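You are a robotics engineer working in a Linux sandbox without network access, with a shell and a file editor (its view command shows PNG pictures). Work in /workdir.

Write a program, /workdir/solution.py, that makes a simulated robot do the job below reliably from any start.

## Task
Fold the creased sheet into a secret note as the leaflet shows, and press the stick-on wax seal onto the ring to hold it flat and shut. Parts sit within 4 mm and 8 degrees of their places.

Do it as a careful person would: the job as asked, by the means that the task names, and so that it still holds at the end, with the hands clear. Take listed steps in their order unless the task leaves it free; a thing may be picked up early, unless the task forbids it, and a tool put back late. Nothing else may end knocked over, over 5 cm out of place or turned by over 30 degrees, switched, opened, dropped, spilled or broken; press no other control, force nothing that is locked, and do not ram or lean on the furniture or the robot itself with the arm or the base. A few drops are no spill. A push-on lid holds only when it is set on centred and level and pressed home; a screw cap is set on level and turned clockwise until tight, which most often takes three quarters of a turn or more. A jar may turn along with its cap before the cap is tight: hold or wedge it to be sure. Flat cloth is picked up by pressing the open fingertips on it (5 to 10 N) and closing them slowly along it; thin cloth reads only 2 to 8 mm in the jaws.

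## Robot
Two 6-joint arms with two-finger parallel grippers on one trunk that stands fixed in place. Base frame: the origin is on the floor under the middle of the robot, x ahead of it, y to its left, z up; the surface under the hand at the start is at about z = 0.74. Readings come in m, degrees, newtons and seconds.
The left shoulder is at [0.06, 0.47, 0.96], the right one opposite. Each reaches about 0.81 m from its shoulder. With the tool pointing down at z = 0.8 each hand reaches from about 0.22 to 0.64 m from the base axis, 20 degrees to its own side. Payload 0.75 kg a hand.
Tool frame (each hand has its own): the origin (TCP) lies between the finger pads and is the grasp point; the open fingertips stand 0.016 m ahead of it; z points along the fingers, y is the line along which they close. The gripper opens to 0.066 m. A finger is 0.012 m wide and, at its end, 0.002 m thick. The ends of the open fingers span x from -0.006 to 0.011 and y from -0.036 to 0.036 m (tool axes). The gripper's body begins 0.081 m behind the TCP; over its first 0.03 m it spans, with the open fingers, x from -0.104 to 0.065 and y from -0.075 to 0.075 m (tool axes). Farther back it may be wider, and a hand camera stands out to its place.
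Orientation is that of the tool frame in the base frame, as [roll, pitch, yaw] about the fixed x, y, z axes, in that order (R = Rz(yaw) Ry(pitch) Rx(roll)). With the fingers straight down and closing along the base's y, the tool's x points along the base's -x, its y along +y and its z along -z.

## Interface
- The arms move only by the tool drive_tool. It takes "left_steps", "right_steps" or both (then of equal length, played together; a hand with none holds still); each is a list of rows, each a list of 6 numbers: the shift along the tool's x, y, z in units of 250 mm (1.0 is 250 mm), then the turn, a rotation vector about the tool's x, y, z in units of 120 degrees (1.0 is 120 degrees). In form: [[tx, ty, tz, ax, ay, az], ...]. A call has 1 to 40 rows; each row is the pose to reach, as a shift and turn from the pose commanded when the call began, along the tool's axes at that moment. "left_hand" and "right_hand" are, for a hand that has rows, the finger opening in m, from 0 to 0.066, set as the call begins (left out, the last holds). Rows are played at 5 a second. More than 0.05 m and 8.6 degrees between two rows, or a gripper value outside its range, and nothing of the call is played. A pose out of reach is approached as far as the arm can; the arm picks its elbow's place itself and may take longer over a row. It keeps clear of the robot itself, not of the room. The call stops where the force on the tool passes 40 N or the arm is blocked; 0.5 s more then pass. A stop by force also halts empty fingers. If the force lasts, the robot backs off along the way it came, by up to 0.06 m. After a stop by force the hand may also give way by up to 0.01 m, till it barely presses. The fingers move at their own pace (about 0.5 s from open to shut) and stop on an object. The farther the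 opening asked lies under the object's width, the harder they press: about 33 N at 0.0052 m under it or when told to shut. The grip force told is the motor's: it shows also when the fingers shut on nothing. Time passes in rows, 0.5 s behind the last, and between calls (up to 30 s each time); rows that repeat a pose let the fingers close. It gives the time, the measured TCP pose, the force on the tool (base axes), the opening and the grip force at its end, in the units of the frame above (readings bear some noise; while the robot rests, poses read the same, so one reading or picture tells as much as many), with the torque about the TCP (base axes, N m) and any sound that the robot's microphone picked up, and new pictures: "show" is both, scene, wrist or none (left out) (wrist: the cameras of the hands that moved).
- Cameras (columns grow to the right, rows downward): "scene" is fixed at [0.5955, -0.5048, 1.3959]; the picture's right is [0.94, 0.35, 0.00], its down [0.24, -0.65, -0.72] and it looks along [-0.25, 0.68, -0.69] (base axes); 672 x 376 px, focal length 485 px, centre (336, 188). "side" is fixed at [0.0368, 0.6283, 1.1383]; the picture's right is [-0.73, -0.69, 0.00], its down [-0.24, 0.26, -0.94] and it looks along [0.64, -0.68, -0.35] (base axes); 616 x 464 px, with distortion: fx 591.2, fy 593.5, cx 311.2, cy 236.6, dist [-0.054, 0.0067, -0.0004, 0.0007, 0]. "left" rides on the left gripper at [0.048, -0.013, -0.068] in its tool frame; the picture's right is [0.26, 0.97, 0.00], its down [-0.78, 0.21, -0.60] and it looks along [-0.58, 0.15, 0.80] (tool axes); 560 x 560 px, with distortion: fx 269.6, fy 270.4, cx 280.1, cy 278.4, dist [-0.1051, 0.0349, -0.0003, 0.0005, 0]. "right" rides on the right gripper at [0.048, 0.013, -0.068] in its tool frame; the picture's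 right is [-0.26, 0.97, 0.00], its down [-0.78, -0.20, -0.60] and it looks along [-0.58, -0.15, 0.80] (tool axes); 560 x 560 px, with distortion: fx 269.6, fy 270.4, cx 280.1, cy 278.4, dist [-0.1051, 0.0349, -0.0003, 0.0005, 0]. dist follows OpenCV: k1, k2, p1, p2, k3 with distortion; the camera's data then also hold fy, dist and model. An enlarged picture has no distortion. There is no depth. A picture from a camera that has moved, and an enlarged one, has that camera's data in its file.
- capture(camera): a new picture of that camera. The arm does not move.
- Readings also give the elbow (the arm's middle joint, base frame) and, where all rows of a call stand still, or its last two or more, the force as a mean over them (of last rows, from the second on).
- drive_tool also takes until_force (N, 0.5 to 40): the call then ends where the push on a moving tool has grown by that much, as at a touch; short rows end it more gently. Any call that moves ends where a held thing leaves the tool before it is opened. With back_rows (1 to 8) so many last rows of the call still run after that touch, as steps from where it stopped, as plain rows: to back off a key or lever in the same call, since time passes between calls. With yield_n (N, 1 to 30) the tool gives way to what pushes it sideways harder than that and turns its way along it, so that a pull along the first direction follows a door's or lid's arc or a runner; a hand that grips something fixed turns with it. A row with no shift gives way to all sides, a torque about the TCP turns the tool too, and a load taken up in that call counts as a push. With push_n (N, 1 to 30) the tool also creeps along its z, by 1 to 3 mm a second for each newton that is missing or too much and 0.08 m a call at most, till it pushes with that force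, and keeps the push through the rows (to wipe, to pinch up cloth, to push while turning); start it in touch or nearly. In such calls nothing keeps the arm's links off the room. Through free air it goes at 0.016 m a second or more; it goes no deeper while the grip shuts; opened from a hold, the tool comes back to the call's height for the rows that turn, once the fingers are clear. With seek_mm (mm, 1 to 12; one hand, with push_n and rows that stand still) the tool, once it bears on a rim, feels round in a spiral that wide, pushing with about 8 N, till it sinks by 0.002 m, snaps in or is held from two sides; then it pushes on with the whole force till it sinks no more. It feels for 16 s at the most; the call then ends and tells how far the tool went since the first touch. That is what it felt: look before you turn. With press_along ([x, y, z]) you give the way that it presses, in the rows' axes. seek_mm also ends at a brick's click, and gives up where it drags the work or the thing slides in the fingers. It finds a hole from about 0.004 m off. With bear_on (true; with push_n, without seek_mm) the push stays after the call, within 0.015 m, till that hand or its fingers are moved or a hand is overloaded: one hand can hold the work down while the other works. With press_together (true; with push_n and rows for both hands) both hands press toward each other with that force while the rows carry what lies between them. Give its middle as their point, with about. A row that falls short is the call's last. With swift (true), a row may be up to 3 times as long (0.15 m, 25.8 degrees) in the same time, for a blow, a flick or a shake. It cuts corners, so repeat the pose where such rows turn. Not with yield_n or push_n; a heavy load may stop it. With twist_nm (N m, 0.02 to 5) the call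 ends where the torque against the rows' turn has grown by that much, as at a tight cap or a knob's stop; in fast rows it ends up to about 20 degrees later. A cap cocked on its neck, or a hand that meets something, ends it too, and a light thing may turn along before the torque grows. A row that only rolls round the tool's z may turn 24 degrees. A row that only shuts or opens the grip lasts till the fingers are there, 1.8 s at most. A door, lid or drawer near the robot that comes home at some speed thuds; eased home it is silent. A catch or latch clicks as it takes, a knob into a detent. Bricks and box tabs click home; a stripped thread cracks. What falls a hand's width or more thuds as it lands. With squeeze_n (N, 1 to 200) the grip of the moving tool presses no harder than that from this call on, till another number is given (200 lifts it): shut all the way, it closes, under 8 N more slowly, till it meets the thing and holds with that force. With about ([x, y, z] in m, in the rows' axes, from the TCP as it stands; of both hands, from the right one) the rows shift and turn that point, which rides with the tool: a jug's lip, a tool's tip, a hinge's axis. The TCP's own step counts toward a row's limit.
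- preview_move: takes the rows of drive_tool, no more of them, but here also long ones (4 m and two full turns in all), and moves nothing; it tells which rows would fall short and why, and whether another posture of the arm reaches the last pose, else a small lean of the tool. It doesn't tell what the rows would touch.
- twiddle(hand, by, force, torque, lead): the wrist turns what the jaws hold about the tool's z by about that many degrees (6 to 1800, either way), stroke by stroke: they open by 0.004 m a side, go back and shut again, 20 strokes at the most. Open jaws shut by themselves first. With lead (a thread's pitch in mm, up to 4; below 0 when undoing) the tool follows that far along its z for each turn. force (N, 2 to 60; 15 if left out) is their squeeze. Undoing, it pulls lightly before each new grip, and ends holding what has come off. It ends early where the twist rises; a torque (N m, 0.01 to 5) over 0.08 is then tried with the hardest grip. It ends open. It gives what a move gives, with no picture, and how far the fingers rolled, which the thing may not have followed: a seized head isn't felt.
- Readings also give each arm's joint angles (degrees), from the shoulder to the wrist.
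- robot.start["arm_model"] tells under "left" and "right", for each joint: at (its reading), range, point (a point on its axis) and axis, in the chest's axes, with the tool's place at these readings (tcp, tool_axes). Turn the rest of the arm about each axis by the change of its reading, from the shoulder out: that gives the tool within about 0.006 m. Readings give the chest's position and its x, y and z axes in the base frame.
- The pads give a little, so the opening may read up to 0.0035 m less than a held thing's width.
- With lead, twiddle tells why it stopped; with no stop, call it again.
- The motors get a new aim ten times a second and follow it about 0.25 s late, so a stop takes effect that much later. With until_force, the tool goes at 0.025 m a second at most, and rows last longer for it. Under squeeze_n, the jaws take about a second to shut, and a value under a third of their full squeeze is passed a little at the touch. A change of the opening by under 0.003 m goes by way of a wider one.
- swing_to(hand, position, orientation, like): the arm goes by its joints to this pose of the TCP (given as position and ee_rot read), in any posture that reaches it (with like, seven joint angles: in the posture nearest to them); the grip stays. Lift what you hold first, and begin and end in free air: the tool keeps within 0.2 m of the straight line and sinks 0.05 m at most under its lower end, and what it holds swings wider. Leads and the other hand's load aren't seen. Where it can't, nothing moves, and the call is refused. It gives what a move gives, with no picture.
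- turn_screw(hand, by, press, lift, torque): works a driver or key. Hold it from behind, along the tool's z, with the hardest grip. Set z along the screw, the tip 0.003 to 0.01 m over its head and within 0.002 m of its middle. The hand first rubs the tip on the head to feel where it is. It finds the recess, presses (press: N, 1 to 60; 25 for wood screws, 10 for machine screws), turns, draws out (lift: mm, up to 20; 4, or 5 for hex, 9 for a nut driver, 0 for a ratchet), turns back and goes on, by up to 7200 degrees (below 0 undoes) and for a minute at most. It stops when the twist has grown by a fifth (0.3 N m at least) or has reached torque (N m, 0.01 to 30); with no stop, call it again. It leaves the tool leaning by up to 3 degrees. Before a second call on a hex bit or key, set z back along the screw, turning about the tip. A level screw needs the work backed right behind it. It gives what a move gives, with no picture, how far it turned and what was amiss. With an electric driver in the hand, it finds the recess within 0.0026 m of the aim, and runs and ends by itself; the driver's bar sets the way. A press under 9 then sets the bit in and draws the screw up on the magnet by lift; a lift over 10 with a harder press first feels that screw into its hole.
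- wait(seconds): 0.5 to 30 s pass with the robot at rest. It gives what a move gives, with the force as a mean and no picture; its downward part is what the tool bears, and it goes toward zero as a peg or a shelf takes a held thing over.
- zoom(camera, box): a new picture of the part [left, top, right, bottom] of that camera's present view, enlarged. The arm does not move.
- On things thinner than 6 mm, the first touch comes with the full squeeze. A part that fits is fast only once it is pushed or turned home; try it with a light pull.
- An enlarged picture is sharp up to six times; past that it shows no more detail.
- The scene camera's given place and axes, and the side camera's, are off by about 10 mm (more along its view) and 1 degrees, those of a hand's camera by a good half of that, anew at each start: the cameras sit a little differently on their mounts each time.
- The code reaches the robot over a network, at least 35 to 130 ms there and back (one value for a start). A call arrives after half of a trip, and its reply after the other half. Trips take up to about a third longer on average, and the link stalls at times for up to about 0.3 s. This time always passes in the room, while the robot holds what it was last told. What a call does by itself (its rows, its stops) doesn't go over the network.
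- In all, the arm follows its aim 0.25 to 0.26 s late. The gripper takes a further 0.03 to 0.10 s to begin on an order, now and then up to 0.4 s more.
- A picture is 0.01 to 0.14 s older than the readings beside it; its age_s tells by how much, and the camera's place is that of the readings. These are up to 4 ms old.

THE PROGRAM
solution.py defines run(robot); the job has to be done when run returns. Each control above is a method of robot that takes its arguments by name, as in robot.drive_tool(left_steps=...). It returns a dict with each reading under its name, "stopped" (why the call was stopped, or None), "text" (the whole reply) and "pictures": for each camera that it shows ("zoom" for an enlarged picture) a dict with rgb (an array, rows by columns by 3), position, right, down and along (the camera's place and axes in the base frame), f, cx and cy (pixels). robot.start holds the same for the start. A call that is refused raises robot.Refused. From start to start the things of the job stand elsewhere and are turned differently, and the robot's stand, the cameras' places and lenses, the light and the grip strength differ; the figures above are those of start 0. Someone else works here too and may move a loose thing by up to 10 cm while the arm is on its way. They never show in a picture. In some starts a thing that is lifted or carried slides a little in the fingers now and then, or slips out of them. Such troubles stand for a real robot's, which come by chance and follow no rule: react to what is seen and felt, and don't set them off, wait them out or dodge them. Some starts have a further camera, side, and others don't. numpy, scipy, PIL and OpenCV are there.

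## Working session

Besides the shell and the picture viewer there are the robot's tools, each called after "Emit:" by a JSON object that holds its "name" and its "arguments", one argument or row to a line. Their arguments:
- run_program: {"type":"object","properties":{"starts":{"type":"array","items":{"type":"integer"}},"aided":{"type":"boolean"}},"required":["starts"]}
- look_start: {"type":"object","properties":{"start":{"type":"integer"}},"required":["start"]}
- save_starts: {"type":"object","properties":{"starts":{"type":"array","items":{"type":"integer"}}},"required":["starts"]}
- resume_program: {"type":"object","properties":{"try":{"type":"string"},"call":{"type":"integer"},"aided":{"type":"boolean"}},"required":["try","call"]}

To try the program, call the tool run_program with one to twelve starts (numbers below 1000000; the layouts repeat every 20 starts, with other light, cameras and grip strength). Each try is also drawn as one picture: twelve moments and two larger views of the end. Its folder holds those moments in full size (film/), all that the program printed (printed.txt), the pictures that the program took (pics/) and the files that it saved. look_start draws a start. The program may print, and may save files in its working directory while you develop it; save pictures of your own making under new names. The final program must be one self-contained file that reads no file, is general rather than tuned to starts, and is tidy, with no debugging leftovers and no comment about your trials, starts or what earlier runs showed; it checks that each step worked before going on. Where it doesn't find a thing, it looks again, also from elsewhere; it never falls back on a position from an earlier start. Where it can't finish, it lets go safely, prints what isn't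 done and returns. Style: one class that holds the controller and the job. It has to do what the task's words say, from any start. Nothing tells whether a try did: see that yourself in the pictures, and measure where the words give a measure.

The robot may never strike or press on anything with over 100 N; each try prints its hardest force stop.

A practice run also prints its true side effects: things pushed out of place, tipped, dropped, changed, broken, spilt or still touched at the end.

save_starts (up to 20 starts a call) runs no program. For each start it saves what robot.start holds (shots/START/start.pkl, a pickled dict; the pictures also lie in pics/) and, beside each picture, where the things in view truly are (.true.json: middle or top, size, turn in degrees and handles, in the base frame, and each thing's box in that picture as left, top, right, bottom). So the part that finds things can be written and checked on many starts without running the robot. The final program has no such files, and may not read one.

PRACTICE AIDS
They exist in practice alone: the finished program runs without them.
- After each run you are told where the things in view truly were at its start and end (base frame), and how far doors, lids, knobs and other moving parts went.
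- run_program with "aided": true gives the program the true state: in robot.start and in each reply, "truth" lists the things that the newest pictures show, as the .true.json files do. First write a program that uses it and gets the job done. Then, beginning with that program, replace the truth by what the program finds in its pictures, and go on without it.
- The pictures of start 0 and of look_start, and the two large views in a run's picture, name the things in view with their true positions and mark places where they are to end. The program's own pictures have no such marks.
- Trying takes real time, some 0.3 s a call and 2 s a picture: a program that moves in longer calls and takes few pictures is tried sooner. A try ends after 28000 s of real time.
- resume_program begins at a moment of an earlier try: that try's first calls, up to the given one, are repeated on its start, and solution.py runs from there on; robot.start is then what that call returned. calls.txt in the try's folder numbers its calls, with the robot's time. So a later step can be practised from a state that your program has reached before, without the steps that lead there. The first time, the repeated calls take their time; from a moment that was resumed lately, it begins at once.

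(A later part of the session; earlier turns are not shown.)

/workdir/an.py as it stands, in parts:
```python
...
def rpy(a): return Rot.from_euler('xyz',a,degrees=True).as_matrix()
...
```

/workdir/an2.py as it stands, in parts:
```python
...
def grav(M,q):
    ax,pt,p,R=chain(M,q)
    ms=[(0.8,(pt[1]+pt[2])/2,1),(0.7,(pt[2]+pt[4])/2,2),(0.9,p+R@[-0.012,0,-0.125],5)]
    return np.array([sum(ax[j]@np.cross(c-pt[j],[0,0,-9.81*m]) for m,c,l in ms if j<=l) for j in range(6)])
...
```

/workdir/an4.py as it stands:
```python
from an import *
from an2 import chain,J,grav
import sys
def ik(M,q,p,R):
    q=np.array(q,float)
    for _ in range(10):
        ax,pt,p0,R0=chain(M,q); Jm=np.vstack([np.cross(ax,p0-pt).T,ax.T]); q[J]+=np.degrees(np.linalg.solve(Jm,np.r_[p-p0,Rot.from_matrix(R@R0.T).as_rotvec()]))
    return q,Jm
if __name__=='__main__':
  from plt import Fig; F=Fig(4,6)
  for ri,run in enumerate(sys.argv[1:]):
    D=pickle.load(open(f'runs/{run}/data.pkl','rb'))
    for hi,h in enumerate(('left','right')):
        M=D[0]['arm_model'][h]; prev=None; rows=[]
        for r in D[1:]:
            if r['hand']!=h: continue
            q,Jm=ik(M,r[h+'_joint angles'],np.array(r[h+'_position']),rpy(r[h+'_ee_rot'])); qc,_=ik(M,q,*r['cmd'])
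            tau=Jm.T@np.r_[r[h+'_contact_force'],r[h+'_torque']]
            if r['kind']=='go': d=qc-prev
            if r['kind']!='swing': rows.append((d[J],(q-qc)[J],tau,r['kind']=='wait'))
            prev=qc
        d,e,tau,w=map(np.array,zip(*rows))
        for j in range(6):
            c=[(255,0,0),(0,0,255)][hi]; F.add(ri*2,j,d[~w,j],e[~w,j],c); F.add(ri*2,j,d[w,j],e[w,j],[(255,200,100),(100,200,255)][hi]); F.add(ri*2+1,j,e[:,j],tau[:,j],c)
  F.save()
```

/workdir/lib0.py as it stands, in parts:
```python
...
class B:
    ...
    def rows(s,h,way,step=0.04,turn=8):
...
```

View /workdir/pics/m1.png

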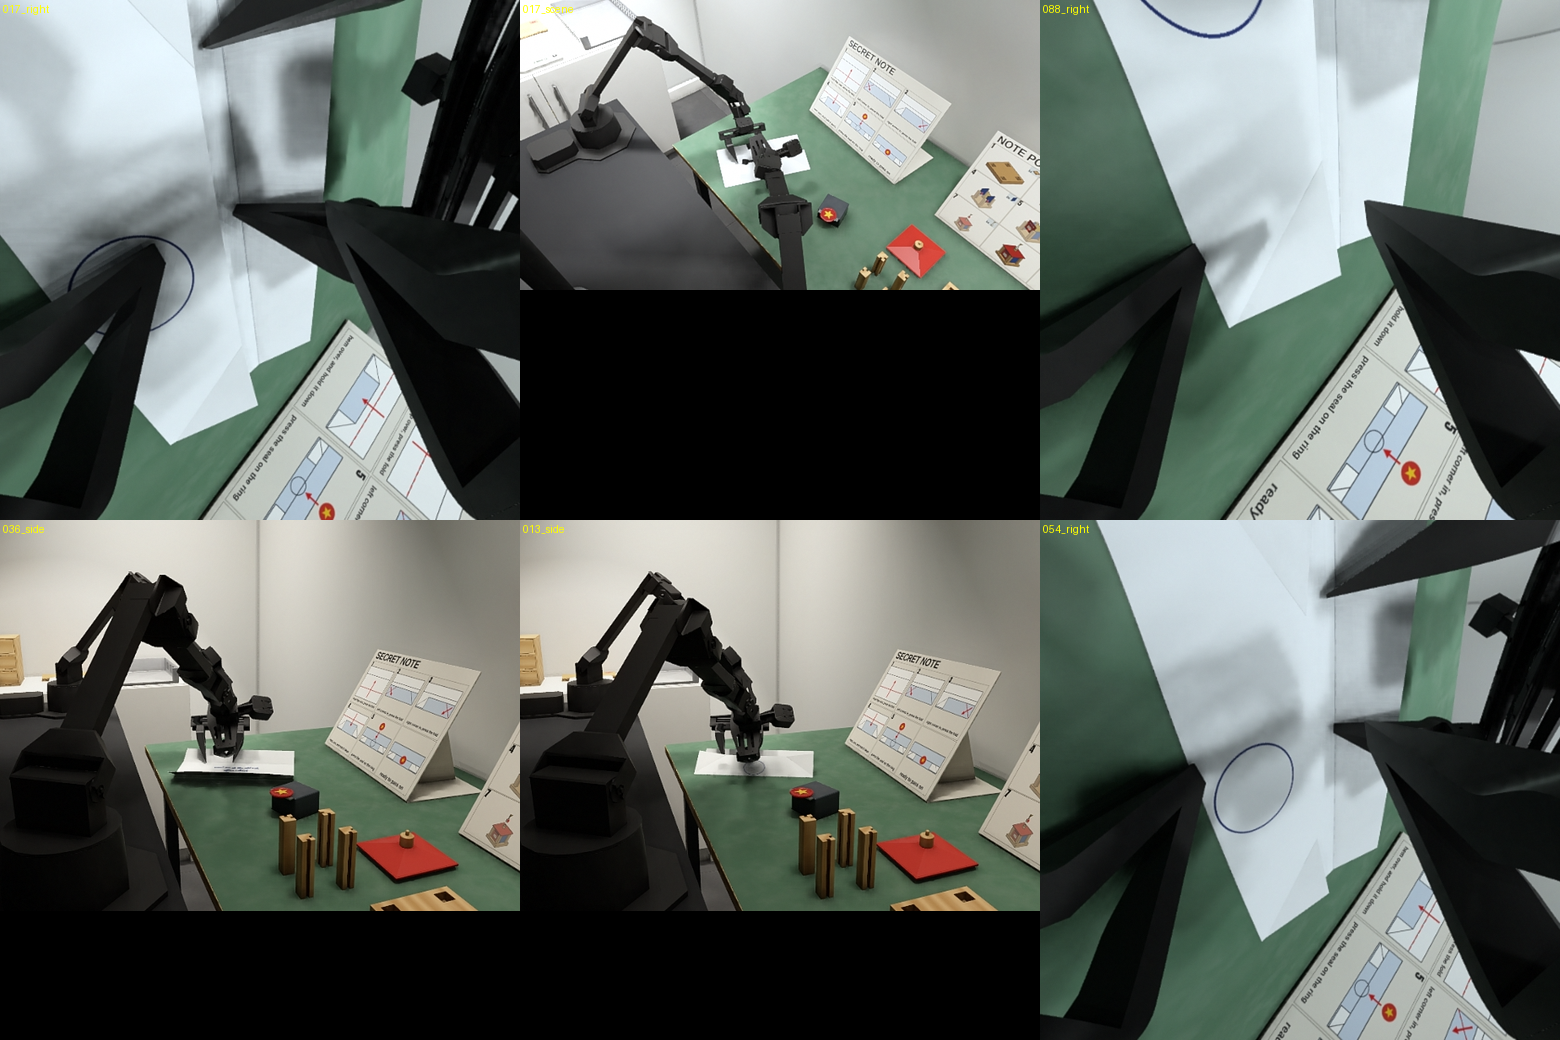

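```bash
cd /workdir; python3 top.py; python3 - <<'E'
import json,numpy as np,glob
for s in range(20):
    T={}
    for f in glob.glob(f'shots/{s}/pics/*.true.json'):
        for t in json.load(open(f))['things']: T[t['name']]=t
    L=T['leaflet']; y=np.radians(L['yaw']); X=np.array([np.cos(y),np.sin(y)]); Y=np.array([-np.sin(y),np.cos(y)]); c=np.array(L['centre'][:2])
    a,b=c-Y*L['size'][1]/2+X*.21,c-Y*L['size'][1]/2-X*.21
    print(s,'sheet',T['creased sheet']['centre'][:2],T['creased sheet']['yaw'],'seal',T['stick-on wax seal']['centre'][:2],T['stick-on wax seal']['yaw'],'holder',T['seal holder']['centre'][:2],'leaflet front',a.round(2),b.round(2))
E
```

```text
0 sheet [0.486, 0.108] 97.0 seal [0.503, -0.147] -65.0 holder [0.531, -0.133] leaflet front [ 0.65 -0.1 ] [0.62 0.32]
1 sheet [0.404, 0.055] -58.0 seal [0.388, -0.222] -105.0 holder [0.418, -0.23] leaflet front [ 0.56 -0.24] [0.61 0.17]
2 sheet [0.408, 0.105] -143.0 seal [0.411, -0.096] -121.0 holder [0.438, -0.113] leaflet front [ 0.65 -0.03] [0.67 0.39]
3 sheet [0.438, 0.161] -94.0 seal [0.276, -0.177] -64.0 holder [0.304, -0.163] leaflet front [ 0.6  -0.27] [0.58 0.15]
4 sheet [0.398, 0.091] -115.0 seal [0.441, -0.122] -107.0 holder [0.471, -0.131] leaflet front [ 0.63 -0.21] [0.55 0.2 ]
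5 sheet [0.427, 0.241] -71.0 seal [0.382, -0.127] -119.0 holder [0.409, -0.142] leaflet front [ 0.54 -0.21] [0.61 0.21]
6 sheet [0.41, 0.028] -90.0 seal [0.438, -0.18] -73.0 holder [0.468, -0.171] leaflet front [ 0.57 -0.1 ] [0.51 0.31]Traceback (most recent call last):
  File "<stdin>", line 6, in <module>
KeyError: 'leaflet'
```

View /workdir/pics/m.png

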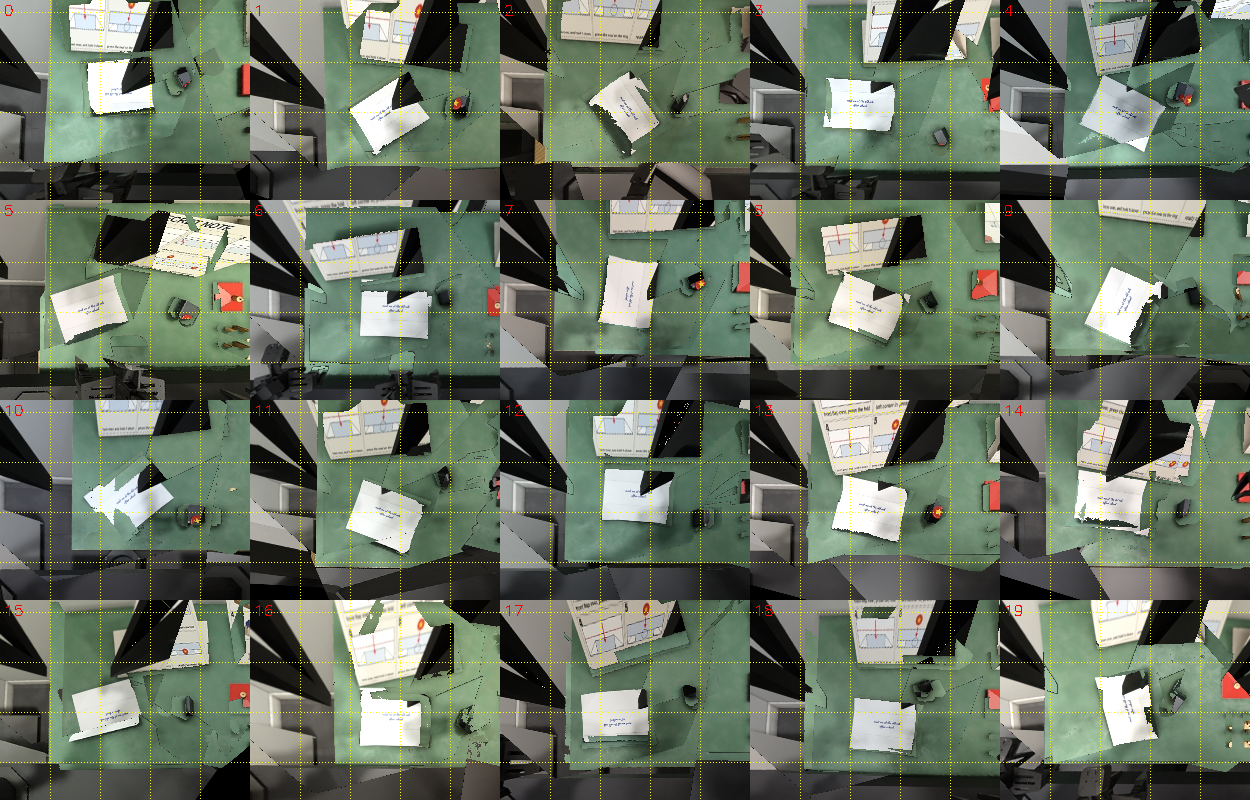

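```bash
cd /workdir; cat > an6.py <<'E'
from an4 import *
for run in ('014_start9','014_start7'):
    D=pickle.load(open(f'runs/{run}/data.pkl','rb'))
    for h in ('left','right'):
        M=D[0]['arm_model'][h]; prev=None; rows=[]
        for r in D[1:]:
            if r['hand']!=h: continue
            q,Jm=ik(M,r[h+'_joint angles'],np.array(r[h+'_position']),rpy(r[h+'_ee_rot'])); qc,_=ik(M,q,*r['cmd'])
            tau=Jm.T@np.r_[r[h+'_contact_force'],r[h+'_torque']]
            if r['kind']=='go' and abs(q[5])>20 and 'reach' not in r['text']: rows.append(((q-prev)[J],(q-qc)[J],grav(M,q),tau))
            if 'reach' in r['text']: print('skip'); break
            prev=q
        d,e,g,tau=map(np.array,zip(*rows)); print(run,h,len(d))
        for j in range(6):
            k=abs(d[:,j])>0.5; s=np.sign(d[k,j]); A=np.c_[np.ones(k.sum()),g[k,j],s,s*abs(g[k,j])]
            A2=np.c_[g[k,j],s]; c2=np.linalg.lstsq(A2,e[k,j],rcond=None)[0]
            c=np.linalg.lstsq(A,e[k,j],rcond=None)[0]; print('  ',j,k.sum(),'g',g[k,j].min().round(1),g[k,j].max().round(1),c,'rms %.3f'%(A@c-e[k,j]).std(),c2,'%.3f'%(A2@c2-e[k,j]).std(),'tau',(tau[k,j]*s).mean().round(2),(tau[k,j]*s).std().round(2),tau[k,j].mean().round(2))
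E
python3 an6.py
```

```text
skip
014_start9 left 24
   0 19 g 0.0 0.0 [-0.01  0.   -0.11  0.  ] rms 0.105 [ 0.   -0.11] 0.105 tau 0.07 0.25 0.07
   1 19 g 7.0 7.9 [ 2.74 -0.22 -1.61  0.11] rms 0.117 [ 0.15 -0.88] 0.131 tau 0.04 0.73 0.09
   2 21 g 3.3 3.6 [-0.66  0.33  1.33 -0.53] rms 0.225 [ 0.15 -0.51] 0.226 tau -2.54 0.85 0.01
   3 21 g -0.1 0.1 [-0.04  3.54 -0.18 -0.67] rms 0.130 [ 4.17 -0.18] 0.132 tau -0.1 0.13 0.02
   4 24 g 0.0 0.2 [-0.19  2.22 -0.55  1.8 ] rms 0.183 [ 0.23 -0.4 ] 0.201 tau 0.79 1.5 0.01
   5 24 g -0.0 0.0 [ 0.05 23.82 -0.26 19.17] rms 0.133 [12.55 -0.21] 0.137 tau -0.01 0.03 0.0
skip
014_start9 right 24
   0 20 g 0.0 0.0 [-0.01  0.   -0.1   0.  ] rms 0.144 [ 0.  -0.1] 0.144 tau -0.01 0.34 -0.1
   1 17 g 7.0 7.9 [-0.42  0.2  -1.84  0.13] rms 0.090 [ 0.15 -0.84] 0.096 tau 0.26 0.43 0.33
   2 21 g 3.4 3.6 [-0.19  0.19 -2.53  0.6 ] rms 0.185 [ 0.13 -0.47] 0.187 tau -2.73 0.71 -0.02
   3 23 g -0.1 0.1 [-0.02  3.08 -0.32  2.13] rms 0.148 [ 2.09 -0.27] 0.152 tau -0.12 0.1 -0.02
   4 22 g 0.0 0.1 [ 0.15 -1.72 -0.34  0.25] rms 0.180 [-0.26 -0.29] 0.186 tau 0.7 1.68 -0.3
   5 22 g -0.0 0.0 [ 0.01 12.23 -0.38 25.93] rms 0.181 [ 2.01 -0.27] 0.195 tau 0.0 0.04 0.0
skip
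014_start7 left 24
   0 19 g 0.0 0.0 [-0.08  0.   -0.03  0.  ] rms 0.121 [ 0.   -0.05] 0.122 tau 0.08 0.28 -0.01
   1 20 g 7.0 7.9 [ 0.62  0.07 -1.17  0.04] rms 0.230 [ 0.15 -0.89] 0.231 tau -0.15 0.74 0.03
   2 23 g 3.3 3.7 [ 12.26  -3.28 -22.32   6.2 ] rms 0.375 [ 0.11 -0.45] 0.463 tau -2.21 0.95 0.04
   3 22 g -0.1 0.1 [ 0.07  3.   -0.06 -3.59] rms 0.146 [ 3.2  -0.17] 0.165 tau -0.02 0.1 -0.03
   4 24 g 0.0 0.2 [-0.21  3.48 -0.62  3.35] rms 0.304 [ 1.06 -0.33] 0.330 tau 0.76 1.44 0.04
   5 24 g -0.0 0.0 [-0.05  7.78 -0.12 -8.72] rms 0.150 [11.53 -0.15] 0.151 tau -0.0 0.03 0.0
skip
014_start7 right 24
   0 21 g 0.0 0.0 [-0.09  0.   -0.05  0.  ] rms 0.137 [ 0.   -0.06] 0.137 tau -0.04 0.34 0.04
   1 18 g 6.9 7.9 [ 1.17 -0.02 -0.82  0.02] rms 0.113 [ 0.14 -0.71] 0.120 tau 0.37 0.68 0.31
   2 19 g 3.4 3.6 [-4.69  1.52 -2.26  0.55] rms 0.199 [ 0.16 -0.4 ] 0.211 tau -3.06 0.67 -0.03
   3 22 g -0.1 0.1 [-0.    0.6  -0.25 -1.71] rms 0.131 [ 1.56 -0.29] 0.133 tau -0.07 0.1 0.0
   4 22 g 0.0 0.2 [-0.21  1.32 -0.23 -0.23] rms 0.159 [-0.75 -0.3 ] 0.171 tau 0.66 1.77 -0.28
   5 22 g -0.0 0.0 [-0.01 13.99 -0.48 42.45] rms 0.202 [-3.43 -0.3 ] 0.233 tau 0.0 0.03 -0.01
```

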